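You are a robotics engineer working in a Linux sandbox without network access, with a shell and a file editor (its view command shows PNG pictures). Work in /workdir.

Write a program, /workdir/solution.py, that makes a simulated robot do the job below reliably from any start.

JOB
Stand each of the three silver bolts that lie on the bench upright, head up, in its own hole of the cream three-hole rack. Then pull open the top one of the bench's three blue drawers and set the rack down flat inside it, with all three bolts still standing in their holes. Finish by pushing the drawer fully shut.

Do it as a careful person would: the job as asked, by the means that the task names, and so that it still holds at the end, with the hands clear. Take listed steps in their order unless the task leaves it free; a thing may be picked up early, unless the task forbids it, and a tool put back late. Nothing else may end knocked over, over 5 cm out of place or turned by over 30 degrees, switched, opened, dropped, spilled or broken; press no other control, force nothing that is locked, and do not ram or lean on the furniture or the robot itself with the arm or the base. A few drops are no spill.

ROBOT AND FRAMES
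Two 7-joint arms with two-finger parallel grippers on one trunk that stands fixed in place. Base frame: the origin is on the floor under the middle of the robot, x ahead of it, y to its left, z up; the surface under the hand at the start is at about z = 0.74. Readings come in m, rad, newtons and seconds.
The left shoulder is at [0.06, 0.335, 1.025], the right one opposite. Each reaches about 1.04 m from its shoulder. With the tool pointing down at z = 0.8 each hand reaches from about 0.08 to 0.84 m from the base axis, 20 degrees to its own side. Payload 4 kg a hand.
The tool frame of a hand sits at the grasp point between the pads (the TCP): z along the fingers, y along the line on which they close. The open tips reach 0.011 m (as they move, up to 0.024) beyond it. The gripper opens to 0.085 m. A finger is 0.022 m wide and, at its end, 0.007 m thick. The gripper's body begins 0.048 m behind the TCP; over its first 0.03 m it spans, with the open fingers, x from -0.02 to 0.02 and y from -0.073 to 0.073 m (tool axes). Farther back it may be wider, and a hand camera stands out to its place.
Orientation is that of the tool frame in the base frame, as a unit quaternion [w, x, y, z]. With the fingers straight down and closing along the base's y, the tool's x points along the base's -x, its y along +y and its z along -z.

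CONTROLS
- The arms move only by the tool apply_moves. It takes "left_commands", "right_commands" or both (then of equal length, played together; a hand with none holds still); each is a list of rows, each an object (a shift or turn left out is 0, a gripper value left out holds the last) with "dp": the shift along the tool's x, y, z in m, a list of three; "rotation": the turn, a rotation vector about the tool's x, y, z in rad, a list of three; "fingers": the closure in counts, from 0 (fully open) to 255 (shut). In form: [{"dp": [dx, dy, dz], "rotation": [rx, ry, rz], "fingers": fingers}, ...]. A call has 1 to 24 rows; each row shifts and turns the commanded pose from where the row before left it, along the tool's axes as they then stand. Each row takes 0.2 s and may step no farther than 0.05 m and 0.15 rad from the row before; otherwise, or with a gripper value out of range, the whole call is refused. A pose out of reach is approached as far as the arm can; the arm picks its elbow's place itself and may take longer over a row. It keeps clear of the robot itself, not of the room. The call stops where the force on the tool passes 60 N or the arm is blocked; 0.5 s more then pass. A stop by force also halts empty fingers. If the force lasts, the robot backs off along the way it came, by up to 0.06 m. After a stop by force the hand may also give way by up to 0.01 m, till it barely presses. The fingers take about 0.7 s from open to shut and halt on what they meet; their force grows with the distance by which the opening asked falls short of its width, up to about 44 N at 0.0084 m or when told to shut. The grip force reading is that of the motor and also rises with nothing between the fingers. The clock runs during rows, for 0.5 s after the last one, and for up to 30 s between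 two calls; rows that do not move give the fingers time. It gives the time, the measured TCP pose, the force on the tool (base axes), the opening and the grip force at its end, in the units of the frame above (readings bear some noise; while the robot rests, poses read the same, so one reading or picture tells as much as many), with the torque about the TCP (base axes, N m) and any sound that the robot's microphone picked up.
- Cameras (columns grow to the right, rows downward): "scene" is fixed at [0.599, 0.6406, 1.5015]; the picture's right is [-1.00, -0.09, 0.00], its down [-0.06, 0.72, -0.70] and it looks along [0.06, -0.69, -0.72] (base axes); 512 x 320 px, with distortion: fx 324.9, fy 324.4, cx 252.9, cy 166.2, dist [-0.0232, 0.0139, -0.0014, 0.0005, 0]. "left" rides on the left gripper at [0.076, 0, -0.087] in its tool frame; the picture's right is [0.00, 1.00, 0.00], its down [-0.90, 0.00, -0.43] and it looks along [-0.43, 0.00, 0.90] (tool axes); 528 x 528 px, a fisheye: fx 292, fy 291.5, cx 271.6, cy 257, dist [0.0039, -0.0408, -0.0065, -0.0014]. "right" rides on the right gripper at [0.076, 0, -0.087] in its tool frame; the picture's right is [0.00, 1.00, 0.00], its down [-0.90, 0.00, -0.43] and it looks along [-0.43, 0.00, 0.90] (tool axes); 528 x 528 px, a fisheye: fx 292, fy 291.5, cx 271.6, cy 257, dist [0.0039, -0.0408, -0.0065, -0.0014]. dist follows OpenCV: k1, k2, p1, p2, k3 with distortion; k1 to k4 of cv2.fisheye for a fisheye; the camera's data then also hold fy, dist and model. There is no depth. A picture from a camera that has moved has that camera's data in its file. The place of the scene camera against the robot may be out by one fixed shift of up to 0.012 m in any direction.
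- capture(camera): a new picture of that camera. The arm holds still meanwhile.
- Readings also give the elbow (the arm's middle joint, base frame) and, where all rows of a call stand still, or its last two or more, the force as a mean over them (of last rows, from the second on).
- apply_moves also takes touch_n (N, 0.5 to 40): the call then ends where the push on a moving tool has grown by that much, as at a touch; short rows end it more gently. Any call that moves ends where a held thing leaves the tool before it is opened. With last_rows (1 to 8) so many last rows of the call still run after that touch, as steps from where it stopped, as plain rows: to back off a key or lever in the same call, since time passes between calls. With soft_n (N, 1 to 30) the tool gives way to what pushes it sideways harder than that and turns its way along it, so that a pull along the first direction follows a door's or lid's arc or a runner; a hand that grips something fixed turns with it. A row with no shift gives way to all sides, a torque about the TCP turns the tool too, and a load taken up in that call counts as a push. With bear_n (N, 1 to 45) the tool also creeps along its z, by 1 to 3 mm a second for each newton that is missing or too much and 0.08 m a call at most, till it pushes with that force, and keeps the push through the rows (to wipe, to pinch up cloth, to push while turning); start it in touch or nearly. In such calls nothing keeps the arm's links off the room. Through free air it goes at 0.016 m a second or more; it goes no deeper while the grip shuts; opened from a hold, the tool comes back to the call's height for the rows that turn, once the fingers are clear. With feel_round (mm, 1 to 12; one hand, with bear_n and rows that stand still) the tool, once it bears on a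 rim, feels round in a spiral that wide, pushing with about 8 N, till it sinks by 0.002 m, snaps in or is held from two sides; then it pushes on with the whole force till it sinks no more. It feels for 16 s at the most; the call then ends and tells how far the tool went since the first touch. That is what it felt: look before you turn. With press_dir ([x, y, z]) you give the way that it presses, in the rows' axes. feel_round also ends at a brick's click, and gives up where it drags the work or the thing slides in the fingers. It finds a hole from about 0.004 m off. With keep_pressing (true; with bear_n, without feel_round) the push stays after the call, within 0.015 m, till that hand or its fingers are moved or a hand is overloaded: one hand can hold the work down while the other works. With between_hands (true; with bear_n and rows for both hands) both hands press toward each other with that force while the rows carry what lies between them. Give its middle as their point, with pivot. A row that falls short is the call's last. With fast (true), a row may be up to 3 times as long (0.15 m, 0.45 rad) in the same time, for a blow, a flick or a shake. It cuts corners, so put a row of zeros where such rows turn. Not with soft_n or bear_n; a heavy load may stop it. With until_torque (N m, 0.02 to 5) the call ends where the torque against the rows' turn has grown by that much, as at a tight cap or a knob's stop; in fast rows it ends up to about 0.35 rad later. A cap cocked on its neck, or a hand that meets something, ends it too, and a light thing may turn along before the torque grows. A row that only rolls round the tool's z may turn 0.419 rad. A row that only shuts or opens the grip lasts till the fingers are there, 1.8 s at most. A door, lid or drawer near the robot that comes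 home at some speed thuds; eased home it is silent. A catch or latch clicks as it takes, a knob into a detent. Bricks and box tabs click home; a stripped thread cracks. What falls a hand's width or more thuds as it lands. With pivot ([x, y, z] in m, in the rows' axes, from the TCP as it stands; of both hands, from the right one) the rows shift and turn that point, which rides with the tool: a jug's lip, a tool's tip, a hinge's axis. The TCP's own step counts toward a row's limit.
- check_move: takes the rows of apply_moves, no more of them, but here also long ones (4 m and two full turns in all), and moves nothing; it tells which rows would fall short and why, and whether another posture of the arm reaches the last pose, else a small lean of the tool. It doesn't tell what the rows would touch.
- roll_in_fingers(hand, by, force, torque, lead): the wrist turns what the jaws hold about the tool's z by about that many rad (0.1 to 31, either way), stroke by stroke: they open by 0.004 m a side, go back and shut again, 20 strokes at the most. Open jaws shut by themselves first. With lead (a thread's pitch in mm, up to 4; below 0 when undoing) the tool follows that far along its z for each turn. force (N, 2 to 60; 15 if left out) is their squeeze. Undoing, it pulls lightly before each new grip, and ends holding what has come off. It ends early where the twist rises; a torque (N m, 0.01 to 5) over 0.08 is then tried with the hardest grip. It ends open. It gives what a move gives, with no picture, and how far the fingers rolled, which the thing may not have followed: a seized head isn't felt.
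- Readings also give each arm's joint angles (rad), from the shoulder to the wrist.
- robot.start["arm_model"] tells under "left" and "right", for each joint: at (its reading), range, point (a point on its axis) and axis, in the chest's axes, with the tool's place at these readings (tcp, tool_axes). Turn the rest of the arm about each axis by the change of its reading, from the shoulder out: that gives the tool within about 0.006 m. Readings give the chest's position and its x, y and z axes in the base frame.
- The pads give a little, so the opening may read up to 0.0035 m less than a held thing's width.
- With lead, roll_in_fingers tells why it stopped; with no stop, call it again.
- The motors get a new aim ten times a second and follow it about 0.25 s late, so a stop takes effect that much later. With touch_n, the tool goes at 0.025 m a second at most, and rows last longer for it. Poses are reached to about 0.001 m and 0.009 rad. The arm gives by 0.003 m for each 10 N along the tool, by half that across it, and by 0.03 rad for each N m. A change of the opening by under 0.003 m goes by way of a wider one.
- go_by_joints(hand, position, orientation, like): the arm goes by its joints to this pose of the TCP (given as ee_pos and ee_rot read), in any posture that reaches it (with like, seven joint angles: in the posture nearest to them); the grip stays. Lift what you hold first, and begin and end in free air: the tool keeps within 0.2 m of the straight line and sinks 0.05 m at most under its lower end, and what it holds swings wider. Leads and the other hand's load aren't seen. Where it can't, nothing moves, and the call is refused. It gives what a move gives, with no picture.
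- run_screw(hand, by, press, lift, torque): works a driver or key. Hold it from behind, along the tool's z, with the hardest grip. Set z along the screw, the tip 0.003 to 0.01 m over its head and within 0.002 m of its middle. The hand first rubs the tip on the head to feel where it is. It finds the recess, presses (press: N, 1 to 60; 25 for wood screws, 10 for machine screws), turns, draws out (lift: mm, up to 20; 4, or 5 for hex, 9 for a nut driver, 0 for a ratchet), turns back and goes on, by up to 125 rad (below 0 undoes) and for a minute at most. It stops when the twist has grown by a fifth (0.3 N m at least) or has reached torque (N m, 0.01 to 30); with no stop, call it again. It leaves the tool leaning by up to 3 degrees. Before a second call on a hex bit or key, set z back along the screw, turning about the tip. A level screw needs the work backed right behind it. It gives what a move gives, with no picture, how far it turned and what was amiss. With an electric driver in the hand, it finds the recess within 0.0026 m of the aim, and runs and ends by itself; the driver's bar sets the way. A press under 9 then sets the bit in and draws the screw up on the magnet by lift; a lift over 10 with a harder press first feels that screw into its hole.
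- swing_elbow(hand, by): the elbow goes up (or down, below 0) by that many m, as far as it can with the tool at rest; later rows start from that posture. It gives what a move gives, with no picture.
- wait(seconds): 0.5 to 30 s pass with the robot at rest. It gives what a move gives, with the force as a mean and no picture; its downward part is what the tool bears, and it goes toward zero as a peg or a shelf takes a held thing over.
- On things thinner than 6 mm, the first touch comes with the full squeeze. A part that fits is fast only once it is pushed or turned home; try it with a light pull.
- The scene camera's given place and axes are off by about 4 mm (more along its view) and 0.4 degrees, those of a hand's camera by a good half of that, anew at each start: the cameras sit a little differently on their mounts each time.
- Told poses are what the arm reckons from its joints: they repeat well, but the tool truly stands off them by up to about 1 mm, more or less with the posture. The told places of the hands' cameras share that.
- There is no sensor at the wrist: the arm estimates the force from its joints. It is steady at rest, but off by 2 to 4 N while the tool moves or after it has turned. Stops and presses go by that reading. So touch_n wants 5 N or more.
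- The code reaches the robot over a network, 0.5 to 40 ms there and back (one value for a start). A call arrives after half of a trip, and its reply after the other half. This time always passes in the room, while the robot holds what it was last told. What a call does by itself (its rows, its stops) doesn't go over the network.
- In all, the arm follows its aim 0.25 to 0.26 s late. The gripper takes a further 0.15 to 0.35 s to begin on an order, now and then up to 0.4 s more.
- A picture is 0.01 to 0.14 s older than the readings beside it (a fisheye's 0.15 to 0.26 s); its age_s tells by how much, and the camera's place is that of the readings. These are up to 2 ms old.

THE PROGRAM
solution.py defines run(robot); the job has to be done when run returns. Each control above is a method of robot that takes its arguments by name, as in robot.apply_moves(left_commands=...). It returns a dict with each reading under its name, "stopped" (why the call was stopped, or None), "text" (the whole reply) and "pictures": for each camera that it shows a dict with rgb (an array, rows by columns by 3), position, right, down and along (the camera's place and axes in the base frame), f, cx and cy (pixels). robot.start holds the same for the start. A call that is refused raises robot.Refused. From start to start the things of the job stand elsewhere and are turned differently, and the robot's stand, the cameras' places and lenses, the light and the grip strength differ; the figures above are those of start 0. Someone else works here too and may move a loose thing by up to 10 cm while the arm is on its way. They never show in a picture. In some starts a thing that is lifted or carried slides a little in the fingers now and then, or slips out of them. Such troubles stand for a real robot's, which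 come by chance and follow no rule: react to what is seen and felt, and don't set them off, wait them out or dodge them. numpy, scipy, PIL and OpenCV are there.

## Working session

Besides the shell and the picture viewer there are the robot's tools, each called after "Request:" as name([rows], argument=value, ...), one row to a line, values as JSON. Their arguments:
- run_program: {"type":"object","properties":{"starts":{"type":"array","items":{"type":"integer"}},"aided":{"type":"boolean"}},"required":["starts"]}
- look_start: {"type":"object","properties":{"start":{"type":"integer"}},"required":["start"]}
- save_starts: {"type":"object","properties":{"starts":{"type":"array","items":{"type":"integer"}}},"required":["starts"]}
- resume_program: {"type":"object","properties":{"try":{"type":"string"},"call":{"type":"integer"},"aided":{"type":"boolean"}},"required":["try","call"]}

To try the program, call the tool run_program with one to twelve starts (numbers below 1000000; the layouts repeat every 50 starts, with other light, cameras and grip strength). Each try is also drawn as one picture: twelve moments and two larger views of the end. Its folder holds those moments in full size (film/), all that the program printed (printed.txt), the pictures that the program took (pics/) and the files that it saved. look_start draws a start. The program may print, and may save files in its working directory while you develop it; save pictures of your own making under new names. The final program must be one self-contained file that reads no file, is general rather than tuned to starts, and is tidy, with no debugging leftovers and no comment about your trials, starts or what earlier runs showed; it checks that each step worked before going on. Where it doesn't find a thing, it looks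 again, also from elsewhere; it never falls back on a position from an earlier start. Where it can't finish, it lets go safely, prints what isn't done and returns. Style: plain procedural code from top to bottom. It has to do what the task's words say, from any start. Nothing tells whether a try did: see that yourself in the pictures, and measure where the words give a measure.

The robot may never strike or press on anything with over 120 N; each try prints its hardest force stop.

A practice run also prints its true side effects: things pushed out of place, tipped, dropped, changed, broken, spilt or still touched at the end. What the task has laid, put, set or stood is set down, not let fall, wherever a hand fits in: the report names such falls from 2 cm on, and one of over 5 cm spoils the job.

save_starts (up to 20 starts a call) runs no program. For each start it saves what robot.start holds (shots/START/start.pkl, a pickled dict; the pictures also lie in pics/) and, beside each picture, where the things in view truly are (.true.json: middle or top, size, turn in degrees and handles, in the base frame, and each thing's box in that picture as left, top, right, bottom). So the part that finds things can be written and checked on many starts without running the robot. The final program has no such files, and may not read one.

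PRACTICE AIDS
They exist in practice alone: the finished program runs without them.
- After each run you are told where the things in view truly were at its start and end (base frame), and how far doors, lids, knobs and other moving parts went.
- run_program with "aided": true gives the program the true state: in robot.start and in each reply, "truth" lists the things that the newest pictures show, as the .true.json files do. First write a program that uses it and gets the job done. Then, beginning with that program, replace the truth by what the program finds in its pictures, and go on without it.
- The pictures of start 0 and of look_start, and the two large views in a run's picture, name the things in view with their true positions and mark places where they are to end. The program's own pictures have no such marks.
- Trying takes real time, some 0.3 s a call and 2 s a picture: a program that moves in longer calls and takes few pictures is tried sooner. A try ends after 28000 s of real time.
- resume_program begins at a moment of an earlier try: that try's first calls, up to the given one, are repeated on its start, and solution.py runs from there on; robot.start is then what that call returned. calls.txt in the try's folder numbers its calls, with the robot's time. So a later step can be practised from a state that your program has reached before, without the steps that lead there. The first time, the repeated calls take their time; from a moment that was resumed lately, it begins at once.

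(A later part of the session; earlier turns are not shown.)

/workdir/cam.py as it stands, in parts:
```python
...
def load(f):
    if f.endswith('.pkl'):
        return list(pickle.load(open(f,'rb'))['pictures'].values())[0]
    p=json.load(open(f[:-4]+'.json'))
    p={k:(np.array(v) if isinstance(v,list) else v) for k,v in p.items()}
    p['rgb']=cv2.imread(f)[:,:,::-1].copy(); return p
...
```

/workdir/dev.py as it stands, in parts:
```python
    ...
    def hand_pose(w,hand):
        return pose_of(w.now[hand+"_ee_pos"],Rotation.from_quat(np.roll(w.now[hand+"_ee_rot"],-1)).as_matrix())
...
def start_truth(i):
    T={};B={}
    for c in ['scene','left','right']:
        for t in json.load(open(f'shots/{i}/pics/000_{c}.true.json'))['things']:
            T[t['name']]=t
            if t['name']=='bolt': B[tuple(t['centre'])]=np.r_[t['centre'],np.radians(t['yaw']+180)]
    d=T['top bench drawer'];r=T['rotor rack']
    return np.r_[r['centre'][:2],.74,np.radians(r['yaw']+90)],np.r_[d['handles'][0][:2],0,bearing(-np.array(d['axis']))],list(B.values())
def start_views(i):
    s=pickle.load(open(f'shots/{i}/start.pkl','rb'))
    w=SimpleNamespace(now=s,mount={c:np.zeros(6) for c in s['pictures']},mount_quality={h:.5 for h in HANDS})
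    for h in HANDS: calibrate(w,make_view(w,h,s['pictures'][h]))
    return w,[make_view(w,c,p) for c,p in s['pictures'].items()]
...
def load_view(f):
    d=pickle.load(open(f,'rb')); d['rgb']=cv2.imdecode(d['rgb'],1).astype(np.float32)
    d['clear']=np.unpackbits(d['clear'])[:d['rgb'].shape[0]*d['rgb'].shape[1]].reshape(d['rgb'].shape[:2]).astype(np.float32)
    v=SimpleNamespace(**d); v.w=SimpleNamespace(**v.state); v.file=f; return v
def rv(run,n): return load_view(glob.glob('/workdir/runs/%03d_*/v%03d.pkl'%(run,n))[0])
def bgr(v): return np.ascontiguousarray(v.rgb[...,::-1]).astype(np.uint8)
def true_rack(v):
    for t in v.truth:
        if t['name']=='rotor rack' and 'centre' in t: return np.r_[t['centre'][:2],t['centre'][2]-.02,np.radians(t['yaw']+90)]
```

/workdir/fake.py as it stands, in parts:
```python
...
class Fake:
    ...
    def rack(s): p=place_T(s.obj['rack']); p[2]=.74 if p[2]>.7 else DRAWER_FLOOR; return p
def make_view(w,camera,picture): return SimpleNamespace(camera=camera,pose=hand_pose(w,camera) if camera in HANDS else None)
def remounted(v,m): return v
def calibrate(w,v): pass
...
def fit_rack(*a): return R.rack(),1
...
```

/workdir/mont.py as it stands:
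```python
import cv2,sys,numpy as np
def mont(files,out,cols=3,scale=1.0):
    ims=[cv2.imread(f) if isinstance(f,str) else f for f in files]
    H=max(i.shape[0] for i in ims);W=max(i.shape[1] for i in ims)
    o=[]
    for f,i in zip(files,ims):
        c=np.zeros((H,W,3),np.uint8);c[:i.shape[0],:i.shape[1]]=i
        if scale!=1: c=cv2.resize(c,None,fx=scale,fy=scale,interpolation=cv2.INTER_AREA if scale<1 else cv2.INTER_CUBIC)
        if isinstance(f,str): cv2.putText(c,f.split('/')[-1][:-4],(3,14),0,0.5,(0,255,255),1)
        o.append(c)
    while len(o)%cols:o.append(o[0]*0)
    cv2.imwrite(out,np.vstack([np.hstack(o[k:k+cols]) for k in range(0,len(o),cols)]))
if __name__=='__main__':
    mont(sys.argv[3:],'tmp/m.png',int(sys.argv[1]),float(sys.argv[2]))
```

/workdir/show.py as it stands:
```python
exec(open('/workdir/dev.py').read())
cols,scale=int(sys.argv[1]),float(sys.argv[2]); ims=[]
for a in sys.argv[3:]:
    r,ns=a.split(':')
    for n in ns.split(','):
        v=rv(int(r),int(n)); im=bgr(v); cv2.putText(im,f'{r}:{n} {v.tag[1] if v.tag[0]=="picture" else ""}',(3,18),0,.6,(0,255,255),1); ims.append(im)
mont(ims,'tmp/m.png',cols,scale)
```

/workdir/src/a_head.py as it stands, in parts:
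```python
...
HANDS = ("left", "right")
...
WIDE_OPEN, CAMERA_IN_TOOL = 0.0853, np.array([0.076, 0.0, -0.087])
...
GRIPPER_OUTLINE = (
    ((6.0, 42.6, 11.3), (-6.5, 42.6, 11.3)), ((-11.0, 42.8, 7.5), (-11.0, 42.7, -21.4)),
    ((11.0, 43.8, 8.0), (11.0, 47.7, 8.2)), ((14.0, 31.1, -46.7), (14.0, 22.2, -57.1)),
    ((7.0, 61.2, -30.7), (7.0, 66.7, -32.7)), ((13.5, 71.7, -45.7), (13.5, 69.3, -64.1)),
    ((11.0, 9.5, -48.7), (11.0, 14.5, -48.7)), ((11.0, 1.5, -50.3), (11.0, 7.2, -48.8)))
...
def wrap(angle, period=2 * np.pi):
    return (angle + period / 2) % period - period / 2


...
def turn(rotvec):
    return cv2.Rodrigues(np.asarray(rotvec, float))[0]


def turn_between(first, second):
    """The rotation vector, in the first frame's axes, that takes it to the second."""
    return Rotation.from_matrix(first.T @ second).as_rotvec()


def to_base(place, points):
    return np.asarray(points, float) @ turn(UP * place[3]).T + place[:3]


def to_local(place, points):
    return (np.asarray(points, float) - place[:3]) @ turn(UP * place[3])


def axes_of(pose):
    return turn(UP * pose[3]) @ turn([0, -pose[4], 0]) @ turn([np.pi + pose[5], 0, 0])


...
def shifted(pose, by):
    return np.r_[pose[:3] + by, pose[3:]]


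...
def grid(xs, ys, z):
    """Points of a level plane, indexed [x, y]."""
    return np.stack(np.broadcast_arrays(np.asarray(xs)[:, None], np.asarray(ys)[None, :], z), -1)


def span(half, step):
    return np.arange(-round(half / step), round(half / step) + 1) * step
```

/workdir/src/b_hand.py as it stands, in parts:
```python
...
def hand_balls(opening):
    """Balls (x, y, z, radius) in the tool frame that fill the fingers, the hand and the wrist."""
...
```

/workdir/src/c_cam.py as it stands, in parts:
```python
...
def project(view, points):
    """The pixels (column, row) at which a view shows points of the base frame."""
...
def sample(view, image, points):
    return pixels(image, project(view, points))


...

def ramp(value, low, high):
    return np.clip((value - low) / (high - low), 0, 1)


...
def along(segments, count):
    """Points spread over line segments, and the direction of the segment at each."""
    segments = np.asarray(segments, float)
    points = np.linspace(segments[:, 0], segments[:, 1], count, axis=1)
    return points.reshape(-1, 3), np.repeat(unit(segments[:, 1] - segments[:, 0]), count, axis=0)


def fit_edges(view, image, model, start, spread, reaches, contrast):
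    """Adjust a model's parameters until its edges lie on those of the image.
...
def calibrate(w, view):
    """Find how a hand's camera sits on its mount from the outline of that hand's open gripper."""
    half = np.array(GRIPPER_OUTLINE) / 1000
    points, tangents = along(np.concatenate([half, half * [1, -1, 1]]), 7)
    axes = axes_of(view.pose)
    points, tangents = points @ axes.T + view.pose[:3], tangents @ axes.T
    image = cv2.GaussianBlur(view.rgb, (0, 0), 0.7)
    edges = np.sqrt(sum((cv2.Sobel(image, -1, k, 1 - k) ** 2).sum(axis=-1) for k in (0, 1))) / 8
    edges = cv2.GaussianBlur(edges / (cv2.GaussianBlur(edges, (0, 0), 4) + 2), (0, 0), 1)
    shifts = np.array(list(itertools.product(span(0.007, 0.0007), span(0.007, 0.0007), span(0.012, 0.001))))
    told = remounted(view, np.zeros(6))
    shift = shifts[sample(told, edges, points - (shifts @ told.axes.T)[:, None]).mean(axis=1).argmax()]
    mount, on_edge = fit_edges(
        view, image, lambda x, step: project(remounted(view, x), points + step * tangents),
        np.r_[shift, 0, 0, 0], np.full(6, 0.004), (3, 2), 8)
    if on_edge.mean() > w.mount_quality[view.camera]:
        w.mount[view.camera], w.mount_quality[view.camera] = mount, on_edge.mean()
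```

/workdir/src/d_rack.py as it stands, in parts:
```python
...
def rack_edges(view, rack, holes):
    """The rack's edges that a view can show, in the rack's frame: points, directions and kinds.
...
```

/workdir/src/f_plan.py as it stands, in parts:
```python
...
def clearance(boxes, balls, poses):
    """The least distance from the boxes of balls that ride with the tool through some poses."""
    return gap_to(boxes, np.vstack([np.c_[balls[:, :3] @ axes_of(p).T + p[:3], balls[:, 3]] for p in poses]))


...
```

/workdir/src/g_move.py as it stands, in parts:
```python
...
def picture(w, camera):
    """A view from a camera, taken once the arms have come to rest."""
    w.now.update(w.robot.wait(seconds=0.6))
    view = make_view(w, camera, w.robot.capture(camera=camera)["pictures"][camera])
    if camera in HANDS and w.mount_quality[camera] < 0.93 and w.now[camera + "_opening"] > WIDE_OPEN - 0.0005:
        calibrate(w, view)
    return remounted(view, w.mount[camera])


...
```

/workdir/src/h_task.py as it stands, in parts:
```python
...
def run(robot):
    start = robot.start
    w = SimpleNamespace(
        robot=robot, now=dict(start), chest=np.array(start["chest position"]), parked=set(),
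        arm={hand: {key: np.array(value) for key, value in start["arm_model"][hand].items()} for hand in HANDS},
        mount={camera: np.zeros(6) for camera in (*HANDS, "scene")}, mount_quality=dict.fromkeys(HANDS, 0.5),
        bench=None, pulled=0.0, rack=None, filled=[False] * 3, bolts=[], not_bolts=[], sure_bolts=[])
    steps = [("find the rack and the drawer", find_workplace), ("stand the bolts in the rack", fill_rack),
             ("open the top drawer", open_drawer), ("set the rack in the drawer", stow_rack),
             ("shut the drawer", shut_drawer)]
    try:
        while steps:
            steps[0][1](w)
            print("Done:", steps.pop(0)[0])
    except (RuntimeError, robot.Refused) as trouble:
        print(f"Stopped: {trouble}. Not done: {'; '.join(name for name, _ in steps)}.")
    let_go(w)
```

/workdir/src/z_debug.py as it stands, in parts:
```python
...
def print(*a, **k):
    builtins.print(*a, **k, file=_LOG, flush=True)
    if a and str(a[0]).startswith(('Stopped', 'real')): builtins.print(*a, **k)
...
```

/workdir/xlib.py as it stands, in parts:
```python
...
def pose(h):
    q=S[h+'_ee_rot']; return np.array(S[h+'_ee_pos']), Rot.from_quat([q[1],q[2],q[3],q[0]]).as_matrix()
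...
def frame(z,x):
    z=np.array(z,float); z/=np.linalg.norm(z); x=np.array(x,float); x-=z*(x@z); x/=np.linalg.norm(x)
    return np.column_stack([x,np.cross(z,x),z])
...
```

```bash
cd /workdir && cat > lg.sh <<'E'
#!/bin/bash
# short log of a run: lg.sh RUN START [width]
grep -v -E 'park |set_fingers|survey_bolts|<inspect|see_rack|look_again|<stand_bolt|see_held_bolt|>inspect|find_rack|find_bolts|spot_drawer|fit_drawer|plan_transfer|touch_n.: 7. -> True|<slide|Done' runs/$(printf %03d $1)_start$2/log.txt | sed -E 's/ q \[[^]]*\]//; s/ +/ /g; s/([0-9]\.[0-9]{3})[0-9]/\1/g; s/(standing_bolts v[0-9]+) \[[^]]*\]/\1/' | cut -c1-${3:-170}
E
sed -i "s/def rv(run,n): .*/def rv(run,n): r,_,s=str(run).partition('.'); return load_view(glob.glob('\/workdir\/runs\/%03d_start%s\/v%03d.pkl'%(int(r),s or '*',int(n)))[0])/" dev.py; sed -i 's/rv(int(r),int(n))/rv(r,n)/' show.py
./lg.sh 10 28 | head -32; echo; ./lg.sh 10 11 | head -36
```

```text
 DRAWERERR v5 [-1.849 5.81] 0.5 0.0
 RACKERR v6 True [-0.504 2.413] -0.2 0 [0.612, 0.358, 0.76]
 20.4 standing_bolts v6 -> (False False False) 
 20.4 >stand_bolt left [0.751 0.065 0.748 3.473] [0.741 0.061 0.767 3.473 -0.26 0] 0.032
 33.7 take left [0.741 0.061 0.767 3.473 -0.26 0] 0.01 -> True 
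 HELD v8 true [-4.768 -0.107 20.8] 61 178 est [-4.749 21.24] 29.2
 RACKERR v8 True [-0.720 2.46] -0.3 0 [0.612, 0.358, 0.76]
 45.6 move left ([0.658 0.411 0.799 0.134 1.31 0]) 0.005 {'touch_n': 6} -> False at [0.658 0.411 0.818 0.123 1.321 0.010] F [-0.1, -0.8, 0.6] ["stopped in row 4 (left han
 HELD v9 true [-3.92 -0.161 21] 61 177 est [-4.749 21.24] 29.5
 RACKERR v9 True [-0.677 2.302] -0.3 0 [0.612, 0.358, 0.76]
 53.5 move left ([0.658 0.410 0.799 0.134 1.31 0]) 0.005 {'touch_n': 6} -> False at [0.658 0.410 0.818 0.141 1.316 -0.003] F [0.2, 1.3, 0.5] ["stopped in row 4 (left hand
 HELD v10 true [-6.216 -0.767 22.57] 62 177 est [-4.749 21.24] 28.8
 RACKERR v10 True [-0.729 2.321] -0.3 0 [0.612, 0.358, 0.76]
 60.7 move left ([0.658 0.410 0.799 0.134 1.31 0]) 0.005 {'touch_n': 6} -> False at [0.658 0.410 0.820 0.113 1.315 0.013] F [-0.5, 1.7, 1.2] ["stopped in row 3 (left hand
 HELD v11 true [-7.369 -0.354 22.76] 60 177 est [-4.749 21.24] 29.0
 RACKERR v11 True [-0.690 2.245] -0.2 0 [0.612, 0.358, 0.76]
 67.8 move left ([0.658 0.410 0.799 0.134 1.31 0]) 0.005 {'touch_n': 6} -> False at [0.659 0.410 0.821 0.116 1.315 0.016] F [0.3, -0.4, 0.7] ["stopped in row 3 (left hand
 HELD v12 true [-7.271 -0.739 23.28] 60 177 est [-4.749 21.24] 29.0
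 RACKERR v12 True [-0.793 2.269] -0.3 0 [0.612, 0.358, 0.76]
 76.6 move left ([0.658 0.410 0.799 0.134 1.31 0]) 0.005 {'touch_n': 6} -> False at [0.658 0.410 0.821 0.122 1.314 0.011] F [-0.5, -0.2, 1.6] ["stopped in row 3 (left han
 86.6 move left ([0.741 0.061 0.763 -2.812 -0.260 -0.001]) 0.004 {'touch_n': 7} -> False at [0.742 0.060 0.77 -2.813 -0.264 -0.000] F [-2.3, 0.1, -0.3] ["stopped in row 6
 87.5 move left ([0.741 0.061 0.763 -2.812 -0.260 -0.001]) 0.004 {'touch_n': 10} -> True at [0.741 0.061 0.769 -2.811 -0.257 0.002] F [-1.2, 0.0, 6.3] [None]
 88.4 move left ([0.741 0.061 0.763 -2.812 -0.260 -0.001]) 0.004 {'touch_n': 14} -> True at [0.742 0.061 0.768 -2.807 -0.264 0.001] F [-2.6, 1.4, 13.0] [None]
 91.5 move left ([0.742 0.061 0.829 -2.807 -0.264 0.001]) 0.03 -> False at [0.741 0.062 0.817 -2.806 -0.258 -0.002] F [0.8, 0.6, 0.4] [None]
 RACKERR v13 True [-0.434 2.344] -0.2 0 [0.612, 0.358, 0.76]
 99.2 standing_bolts v13 -> (False False False) 
 99.2 >stand_bolt left [0.754 0.065 0.748 3.456] [0.744 0.061 0.767 3.456 -0.26 0] 0.032
 112.5 take left [0.744 0.061 0.767 3.456 -0.26 0] 0.01 -> True 
 HELD v15 true [-5.248 -0.345 23.81] 63 177 est [-4.655 21.48] 29.1
 RACKERR v15 True [-0.846 2.235] -0.3 0 [0.612, 0.358, 0.76]
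 124.0 move left ([0.658 0.410 0.799 0.134 1.304 0]) 0.005 {'touch_n': 6} -> False at [0.658 0.409 0.819 0.131 1.312 -0.000] F [0.9, 0.8, 0.5] ["stopped in row 3 (left ha
 HELD v16 true [-5.539 -0.362 23.3] 63 177 est [-4.655 21.48] 28.9

 DRAWERERR v5 [-0.167 -3.833] 0.3 0.0
 RACKERR v6 True [-0.785 -0.442] 0.4 0 [0.678, -0.682, 0.76]
 20.1 standing_bolts v6 -> (False False False) 
 20.1 >stand_bolt right [0.176 -0.584 0.748 5.393] [0.182 -0.591 0.767 5.393 -0.26 0] 0.032
 30.6 take right [0.182 -0.591 0.767 5.393 -0.26 0] 0.01 -> True 
 HELD v8 true [-4.733 -0.529 21.98] 60 177 est [-4.421 21.23] 29.8
 RACKERR v8 True [-0.782 -0.288] 0.5 0 [0.678, -0.682, 0.76]
 42.9 move right ([0.742 -0.696 0.799 -0.698 1.313 0]) 0.005 {'touch_n': 6} -> False at [0.742 -0.697 0.818 -0.722 1.321 0.021] F [-1.6, -0.1, 0.4] ["stopped in row 4 (ri
 HELD v9 true [-5.307 -0.032 22.25] 61 177 est [-4.421 21.23] 29.4
 RACKERR v9 True [-0.628 -0.020] 0.4 0 [0.678, -0.682, 0.76]
 50.8 move right ([0.743 -0.696 0.799 -0.697 1.313 0]) 0.005 {'touch_n': 6} -> False at [0.742 -0.696 0.819 -0.704 1.318 0.006] F [-0.9, 1.8, 2.0] ["stopped in row 4 (rig
 HELD v10 true [-4.718 -0.324 21.96] 61 177 est [-4.421 21.23] 29.5
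 RACKERR v10 True [-0.853 -0.161] 0.5 0 [0.678, -0.682, 0.76]
 60.4 move right ([0.742 -0.696 0.799 -0.697 1.313 0]) 0.005 {'touch_n': 6} -> False at [0.742 -0.697 0.818 -0.696 1.32 -0.002] F [-0.4, 0.2, 2.6] ["stopped in row 4 (rig
 HELD v11 true [-5.746 -0.531 22.07] 61 177 est [-4.421 21.23] 29.4
 RACKERR v11 True [-0.936 -0.166] 0.5 0 [0.678, -0.682, 0.76]
 68.7 move right ([0.742 -0.696 0.799 -0.697 1.313 0]) 0.005 {'touch_n': 6} -> False at [0.743 -0.696 0.818 -0.697 1.314 0.001] F [1.0, 1.0, 3.3] ["stopped in row 4 (righ
 HELD v12 true [-6.331 -0.481 23.09] 61 177 est [-4.421 21.23] 29.7
 RACKERR v12 True [-0.71 -0.163] 0.4 0 [0.678, -0.682, 0.76]
 77.5 move right ([0.743 -0.696 0.799 -0.697 1.313 0]) 0.005 {'touch_n': 6} -> False at [0.742 -0.697 0.820 -0.691 1.321 -0.008] F [0.6, 0.7, 0.8] ["stopped in row 3 (rig
 85.2 move right ([0.182 -0.591 0.763 -0.891 -0.257 -0.005]) 0.004 {'touch_n': 7} -> False at [0.182 -0.591 0.769 -0.897 -0.254 -0.007] F [0.9, 1.1, 0.3] ["stopped in row
 86.4 move right ([0.182 -0.591 0.763 -0.891 -0.257 -0.005]) 0.004 {'touch_n': 10} -> False at [0.182 -0.591 0.769 -0.897 -0.255 -0.005] F [-0.7, -0.9, -1.3] ["stopped in
 87.6 move right ([0.182 -0.591 0.763 -0.891 -0.257 -0.005]) 0.004 {'touch_n': 14} -> False at [0.182 -0.591 0.769 -0.886 -0.254 -0.005] F [0.4, 1.3, 2.6] ["stopped in ro
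 RACKERR v13 True [-0.939 -0.458] 0.4 0 [0.678, -0.682, 0.76]
 95.2 standing_bolts v13 -> (False False False) 
 95.2 >stand_bolt right [0.175 -0.582 0.748 5.376] [0.181 -0.589 0.767 5.376 -0.26 0] 0.032
 107.2 take right [0.181 -0.589 0.767 5.376 -0.26 0] 0.01 -> True 
 HELD v15 true [-4.024 -0.485 21.81] 61 177 est [-3.786 21.32] 29.2
 RACKERR v15 True [-0.695 -0.169] 0.5 0 [0.678, -0.682, 0.76]
 119.4 move right ([0.742 -0.696 0.799 -0.698 1.308 0]) 0.005 {'touch_n': 6} -> False at [0.742 -0.697 0.818 -0.712 1.312 0.018] F [2.8, 0.5, 1.9] ["stopped in row 4 (rig
 HELD v16 true [-3.794 -0.911 22.53] 61 177 est [-3.786 21.32] 29.0
 RACKERR v16 True [-0.867 0.029] 0.5 0 [0.678, -0.682, 0.76]
 128.4 move right ([0.742 -0.696 0.799 -0.697 1.308 0]) 0.005 {'touch_n': 6} -> False at [0.742 -0.696 0.818 -0.690 1.31 -0.002] F [-0.7, 0.6, 1.1] ["stopped in row 4 (ri
 HELD v17 true [-4.261 -0.416 22.84] 62 177 est [-3.786 21.32] 28.8
 RACKERR v17 True [-0.627 -0.549] 0.4 0 [0.678, -0.682, 0.76]
 136.7 move right ([0.742 -0.697 0.799 -0.697 1.308 0]) 0.005 {'touch_n': 6} -> False at [0.742 -0.697 0.818 -0.693 1.31 -0.005] F [1.6, 1.2, 1.3] ["stopped in row 4 (rig
```

```bash
cd /workdir && cat > tmp/t4.py <<'E'
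exec(open('/workdir/dev.py').read())
ims=[]
for r,n in [a.split(':') for a in sys.argv[1:]]:
    v=rv(r,n); v=remounted(v,v.w.mount[v.camera]); t=true_rack(v); holes=[k for k in range(3) if not v.w.filled[k]]
    print(r,n,np.round(v.w.mount[v.camera]*1000,1), np.round((v.told_eye-v.pose[:3])@axes_of(v.pose)*1000,1), np.round(axes_of(v.pose).T@v.told_axes,4).tolist(),v.focal,v.centre)
    S=3; im=cv2.resize(bgr(v),None,fx=S,fy=S,interpolation=cv2.INTER_CUBIC)
    def draw(P,c):
        for u in project(v,P): cv2.circle(im,tuple(np.round((u+.5)*S-.5).astype(int).tolist()),1,c,-1)
    draw(to_base(t,rack_edges(v,t,range(3))[0]),(0,0,255))
    half=np.array(GRIPPER_OUTLINE)/1000; A=axes_of(v.pose)
    if v.opening>.08: draw(along(np.concatenate([half,half*[1,-1,1]]),7)[0]@A.T+v.pose[:3],(0,255,0)); ims.append(im[850:1400,100:1500])
    else:
        draw(np.array([(.011,s*v.opening/2,z) for s in(-1,1) for z in np.linspace(-.014,.0236,9)]+[(x,0,.02-.27*x) for x in np.linspace(-.033,.023,9)])@A.T+v.pose[:3],(0,255,0)); ims.append(im[500:1050,460:1160])
cv2.imwrite('tmp/m.png',np.vstack([ims[0],np.hstack(ims[1:])]))
E
python3 tmp/t4.py 10.28:6 10.28:8 10.11:8
```

```text
10.28 6 [-1.9  0.9 -0.3  0.3  5.4  3.3] [ 75.2  -1.  -87.6] [[-0.0001, -0.9024, -0.4309], [1.0001, 0.0003, -0.0009], [0.0009, -0.431, 0.9023]] [292.  291.5] [271.6 257. ]
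10.28 8 [-1.9  0.9 -0.3  0.3  5.4  3.3] [ 75.6  -1.  -87.8] [[0.0007, -0.9028, -0.4301], [0.9999, 0.0012, -0.0009], [0.0013, -0.4302, 0.9027]] [292.  291.5] [271.6 257. ]
10.11 8 [ 0.9  2.5 -2.9 -1.6 -2.1  1. ] [ 75.5   0.9 -87. ] [[0.0005, -0.9025, -0.4307], [1.0, 0.001, -0.0009], [0.0011, -0.4308, 0.9025]] [292.  291.5] [271.6 257. ]
```

View /workdir/tmp/m.png

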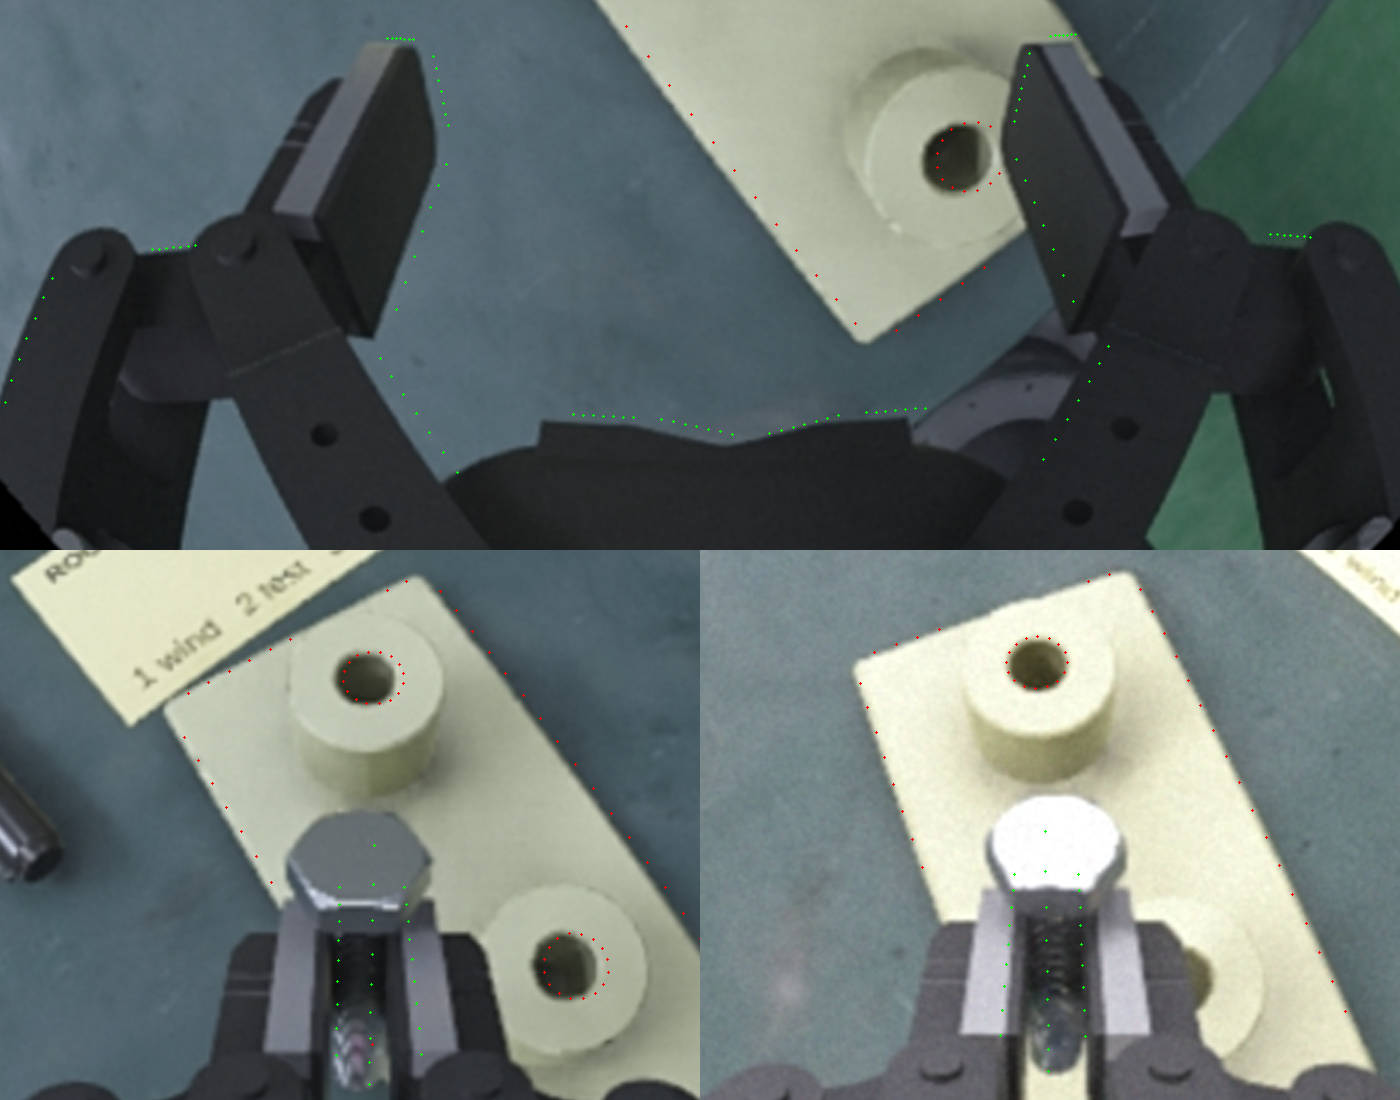

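```bash
cd /workdir && cat > tmp/t5.py <<'E'
exec(open('/workdir/dev.py').read())
for r in ('10.28','10.11','9'):
  for n in (0,1,5,6,9,12,13):
    v=rv(r,n)
    if v.opening is None or v.opening<.085: continue
    w=SimpleNamespace(mount={},mount_quality={v.camera:0}); calibrate(w,v)
    print(r,n,v.camera,np.round(w.mount[v.camera]*1000,1),'%.2f'%w.mount_quality[v.camera], np.round((v.told_eye-v.pose[:3])@axes_of(v.pose)*1000,1), np.round(1000*turn_between(axes_of(v.pose)@np.array([[0,-.9026,-.4305],[1,0,0],[0,-.4305,.9026]]),v.told_axes),1))
E
python3 tmp/t5.py
```

```text
10.28 0 left [-1.9  0.9 -0.3  0.3  5.4  3.3] 0.95 [ 76.    0.8 -87.4] [ 0.5  0.3 -1.2]
10.28 1 right [ 0.8  0.6 -1.4  0.3  1.7  3.5] 0.94 [ 76.1   1.  -86.8] [ 0.6  0.5 -0. ]
10.28 5 left [ 0.   1.3 -0.8  0.5  8.   1.1] 0.81 [ 76.2  -1.2 -86.8] [-0.1 -1.3  0.7]
10.28 6 left [-0.1 -0.1 -0.4  0.   6.3  2.6] 0.97 [ 75.2  -1.  -87.6] [-0.5 -0.9 -0.3]
10.28 13 left [-0.   0.4 -0.2  0.7  4.9  3.3] 0.98 [ 75.7  -1.  -87.6] [-1.2  0.2 -0.7]
10.11 0 left [-0.5  1.5  0.8  3.2  2.7 -4.4] 1.00 [ 76.1  -0.6 -87.5] [0.1 1.8 1. ]
10.11 1 right [ 0.9  2.5 -2.9 -1.6 -2.1  1. ] 0.99 [ 76.4  -0.7 -86.7] [-0.7  1.1  0.5]
10.11 5 right [-0.7  2.  -3.5 -2.2  0.4  0.6] 0.97 [ 75.6   0.7 -86.3] [-0.8  0.1  0.5]
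10.11 6 right [-1.3  1.4 -3.  -1.7  3.2  1.6] 0.95 [ 75.3   1.3 -87. ] [-1.6 -2.9 -0.9]
10.11 13 right [-0.8  1.5 -2.7 -1.9  1.5  2.6] 0.96 [ 75.5   0.8 -87.3] [-1.3 -0.7 -1.5]
9 0 left [-0.8 -0.4 -8.5  0.5  2.5 -0.3] 0.96 [ 76.    0.1 -86. ] [ 1.4 -0.1 -0.9]
9 1 right [ 0.2  3.  -0.3 -4.6  0.6 -0.8] 0.98 [ 76.4   0.6 -86.9] [ 0.9 -0.1 -0. ]
9 5 left [-0.7 -1.3 -8.4  3.8 -0.9  2.6] 0.94 [ 75.2   0.6 -86.5] [-1.4 -0.2 -1.5]
9 6 right [ 1.3  1.8 -0.5 -0.3  0.8 -0.2] 0.80 [ 75.1  -0.7 -87.4] [-1.4  0.8 -1.1]
9 9 right [ 1.2  1.8 -0.9  0.3  0.4 -0.7] 0.84 [ 74.9  -0.5 -87.2] [-0.3  1.3 -0.9]
9 12 right [ 1.3  1.8 -0.7 -2.5  1.2 -1.2] 0.88 [ 75.2  -0.5 -87.4] [-0.4 -0.1  0.4]
```

```bash
cd /workdir && cat > tmp/t5.py <<'E'
exec(open('/workdir/dev.py').read())
M=np.array([[0,-.9026,-.4305],[1,0,0],[0,-.4305,.9026]])
for r in ('010_start28','010_start11','009_start7','010_start3'):
  vs=[load_view(f) for f in sorted(glob.glob(f'runs/{r}/v*.pkl'))]
  for h in HANDS:
    V=[v for v in vs if v.camera==h]
    if len(V)<8: continue
    # d = A m + c ; rot = A a + b
    X=np.vstack([np.c_[axes_of(v.pose),np.eye(3)] for v in V])
    d=np.concatenate([v.told_eye-v.pose[:3]-axes_of(v.pose)@CAMERA_IN_TOOL for v in V])*1000
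    e=np.concatenate([axes_of(v.pose)@turn_between(axes_of(v.pose),v.told_axes@M.T) for v in V])*1000
    for y in (d,e):
        s=np.linalg.lstsq(X,y,rcond=None)[0]; print(r,h,'tool',np.round(s[:3],2),'base',np.round(s[3:],2),'rms %.2f max %.2f'%((y-X@s).std(),abs(y-X@s).max()))
E
python3 tmp/t5.py
```

```text
010_start28 left tool [-0.3   0.02 -0.05] base [-0.48  0.92  0.31] rms 0.16 max 0.53
010_start28 left tool [ 0.34  0.1  -0.61] base [0.05 0.91 0.14] rms 0.75 max 1.58
010_start11 right tool [-0.27 -0.   -0.12] base [-0.66 -0.67 -0.27] rms 0.17 max 0.63
010_start11 right tool [ 0.06 -0.35  0.54] base [ 1.11 -0.37  0.45] rms 0.77 max 1.79
009_start7 right tool [-0.32  0.05  0.05] base [-0.76  0.49 -0.04] rms 0.15 max 0.37
009_start7 right tool [-0.44 -0.03  0.72] base [-0.67  0.66  1.11] rms 0.67 max 1.88
010_start3 left tool [-0.24  0.04 -0.18] base [-0.82 -0.41  0.16] rms 0.20 max 0.46
010_start3 left tool [-0.39  0.16  0.72] base [-0.75  0.63  1.35] rms 0.83 max 1.86
```

```bash
cd /workdir && python3 - <<'E'
p='src/c_cam.py'; s=open(p).read()
a=s.index('def remounted'); b=s.index('def ramp')
s=s[:a]+'''def mounted(view, mount):
    """A hand's view with its camera at a mount: a place and a rotation vector in the tool frame."""
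    axes = axes_of(view.pose)
    return SimpleNamespace(**{**vars(view), "eye": view.pose[:3] + axes @ mount[:3], "axes": axes @ turn(mount[3:])})


def hide(view, balls):
    """The view's mask of clear pixels without those that some balls in the base frame cover."""
    clear = view.clear.copy()
    sizes = view.focal[0] * balls[:, 3] / np.linalg.norm(balls[:, :3] - view.eye, axis=1)
    for (u, v), size in zip(project(view, balls[:, :3]), sizes):
        cv2.circle(clear, (int(u), int(v)), int(size), 0, -1)
    return clear


def make_view(w, camera, picture):
    """A picture with its camera's data and a mask of the pixels that show the room."""
    view = SimpleNamespace(
        camera=camera, rgb=picture["rgb"].astype(np.float32), eye=np.array(picture["position"]),
        axes=np.array([picture["right"], picture["down"], picture["along"]]).T,
        focal=np.array([picture["f"], picture.get("fy", picture["f"])]),
        centre=np.array([picture["cx"], picture["cy"]]),
        dist=np.array(picture.get("dist", np.zeros(5))), fisheye=picture.get("model") == "fisheye")
    rows, columns = np.indices(view.rgb.shape[:2])
    view.clear = np.ones(rows.shape, np.float32)
    if camera in HANDS:
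        view.pose = hand_pose(w, camera)
        axes = axes_of(view.pose)
        told = np.r_[(view.eye - view.pose[:3]) @ axes, turn_between(axes, view.axes)]
        view = mounted(view, w.mount.setdefault(camera, told))
        view.clear[np.hypot(columns - view.centre[0], rows - view.centre[1]) > view.focal[0]] = 0
        balls = hand_balls(w.now[camera + "_opening"]) + (0, 0, 0, 0.004)
        view.clear = hide(view, balls_at(view.pose, balls[balls[:, 2] > -0.09]))
    return view


'''+s[b:]
a=s.index('    told = remounted(view, np.zeros(6))')
s=s[:a]+'''    shift = shifts[sample(view, edges, points - shifts[:, None]).mean(axis=1).argmax()]
    mount, on_edge = fit_edges(
        view, image, lambda x, step: project(mounted(view, x), points + step * tangents),
        shifted(w.mount[view.camera], shift @ axes), np.full(6, 0.004), (3, 2), 8)
    if on_edge.mean() > w.mount_quality[view.camera]:
        w.mount[view.camera], w.mount_quality[view.camera] = mount, on_edge.mean()
'''
s=s.replace("""    shifts = np.array(list(itertools.product(span(0.007, 0.0007), span(0.007, 0.0007), span(0.012, 0.001))))
""","""    shifts = list(itertools.product(span(0.007, 0.0007), span(0.007, 0.0007), span(0.012, 0.001))) @ view.axes.T
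""")
open(p,'w').write(s)
p='src/b_hand.py'; s=open(p).read()
s+='''

def balls_at(pose, balls):
    """Balls that ride with the tool, in the base frame."""
    return np.c_[balls[:, :3] @ axes_of(pose).T + pose[:3], balls[:, 3]]
'''
open(p,'w').write(s)
p='src/f_plan.py'; s=open(p).read()
s=s.replace("np.vstack([np.c_[balls[:, :3] @ axes_of(p).T + p[:3], balls[:, 3]] for p in poses])","np.vstack([balls_at(pose, balls) for pose in poses])")
open(p,'w').write(s)
p='src/g_move.py'; s=open(p).read()
s=s.replace("""        calibrate(w, view)
    return remounted(view, w.mount[camera])""","""        calibrate(w, view)
        view = mounted(view, w.mount[camera])
    return view""")
open(p,'w').write(s)
p='src/h_task.py'; s=open(p).read()
s=s.replace("""mount={camera: np.zeros(6) for camera in (*HANDS, "scene")}""","mount={}")
open(p,'w').write(s)
p='fake.py'; s=open(p).read()
s=s.replace("def remounted","def mounted")
open(p,'w').write(s)
p='dev.py'; s=open(p).read()
s=s.replace("mount={c:np.zeros(6) for c in s['pictures']}","mount={}")
s=s.replace("v.file=f; return v","""v.file=f
    if v.camera in HANDS and hasattr(v,'told_eye') and v.n>1:
        k=(os.path.dirname(f),v.camera)
        if k not in _M:
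            v0=load_view(k[0]+'/v%03d.pkl'%HANDS.index(v.camera)); A=axes_of(v0.pose)
            w=SimpleNamespace(mount={v.camera:np.r_[(v0.told_eye-v0.pose[:3])@A,turn_between(A,v0.told_axes)]},mount_quality={v.camera:0}); calibrate(w,mounted(v0,w.mount[v.camera])); _M[k]=w.mount[v.camera]
        v=mounted(v,_M[k])
    return v
_M={}
def all_views(pat='*',tag=None):
    for f in sorted(glob.glob(f'/workdir/runs/{pat}/v*.pkl')):
        if tag and not set(tag.split())&set(pickle.load(open(f,'rb'))['tag']): continue
        yield load_view(f)
def vid(v): a=v.file.split('/'); return '%d.%s:%d'%(int(a[-2][:3]),a[-2].split('start')[1],v.n)""")
open(p,'w').write(s)
E
python3 - <<'E'
import glob,os
for f in sorted(glob.glob('/workdir/runs/008*/v*.pkl'))[22:]: os.remove(f)
E
cat > tmp/t5.py <<'E'
exec(open('/workdir/dev.py').read())
import collections
E=collections.defaultdict(list)
for v in all_views('0[01]*','stand_bolt inspect_rack'):
    t=true_rack(v)
    if t is None or 'look_again' in v.tag or v.camera=='scene': continue
    t[3]=v.w.rack[3]+wrap(t[3]-v.w.rack[3],np.pi)
    f=fit_rack(v,t,[k for k in range(3) if not v.w.filled[k]])
    if f: E[vid(v).split(':')[0],v.camera,v.tag[1]].append(np.r_[1000*to_local(np.r_[t[:3],v.pose[3]],f[0][:3])[:2],np.degrees(f[0][3]-t[3]),f[1]])
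for k,e in E.items(): print(k,len(e),np.round(np.mean(e,0),2),np.round(np.std(e,0),2))
E
python3 tmp/t5.py
```

```text
('8.7', 'right', 'look_at') 2 [ 0.18  0.07 -0.26  0.87] [0.09 0.06 0.01 0.04]
('9.7', 'right', 'look_at') 5 [ 0.47  0.26 -0.12  0.88] [0.27 0.27 0.1  0.1 ]
('9.7', 'right', 'stand_bolt') 3 [-0.4   0.22 -0.11  0.97] [0.36 0.2  0.05 0.04]
('10.11', 'right', 'look_at') 7 [0.85 0.07 0.33 0.99] [0.26 0.14 0.03 0.02]
('10.11', 'right', 'stand_bolt') 26 [0.71 0.26 0.45 0.99] [0.25 0.21 0.05 0.02]
('10.28', 'left', 'look_at') 8 [ 0.55  0.58 -0.2   0.95] [0.18 0.13 0.05 0.03]
('10.28', 'left', 'stand_bolt') 19 [ 0.34  0.4  -0.28  0.98] [0.15 0.21 0.05 0.02]
('10.3', 'left', 'look_at') 5 [0.78 0.33 0.11 1.  ] [0.06 0.16 0.48 0.  ]
('10.3', 'left', 'stand_bolt') 3 [1.02 0.43 0.56 0.97] [0.05 0.16 0.05 0.03]
```

```bash
cd /workdir && cat >> dev.py <<'E'
def true_bolts(v,lying=True):
    out=[]
    for t in v.truth:
        if t['name']=='bolt' and 'centre' in t and t['tilt']<40 and t['centre'][2]<.765: out.append(np.r_[t['centre'],np.radians(t['yaw']+180)])
    return out
E
cat > tmp/t6.py <<'E'
exec(open('/workdir/dev.py').read())
ims=[];seen=set()
def add(v,b,name):
    P=to_base(np.r_[b[:2],.7485,b[3]],grid(span(.045,.0005),span(.025,.0005),0))
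    if sample(v,v.clear,P).mean()<.8: return
    im=np.ascontiguousarray(sample(v,v.rgb,P).transpose(1,0,2)[...,::-1]).astype(np.uint8)
    e=to_local(b,v.eye); cv2.putText(im,'%s %.0f,%.0f,%.0f'%(name,*(100*e)),(1,10),0,.36,(0,255,255),1); ims.append(im)
for v in all_views('0[01]*','look_again inspect_rack'):
    for b in true_bolts(v):
        k=(vid(v).split(':')[0].split('.')[1],v.tag[1],*np.round(b[:2]/.03).astype(int))
        if k in seen or np.linalg.norm(v.eye-b[:3])>.4: continue
        seen.add(k); add(v,b,vid(v))
for i in range(40):
    if len(ims)>=70: break
    w,vs=start_views(i)
    for v in vs:
        for b in start_truth(i)[2][:2]:
            if np.linalg.norm(v.eye-b[:3])<.42 and len(ims)<70: add(v,b,'s%d'%i)
mont(ims,'tmp/m.png',7,1)
E
python3 tmp/t6.py
```

```text
(no output)
```

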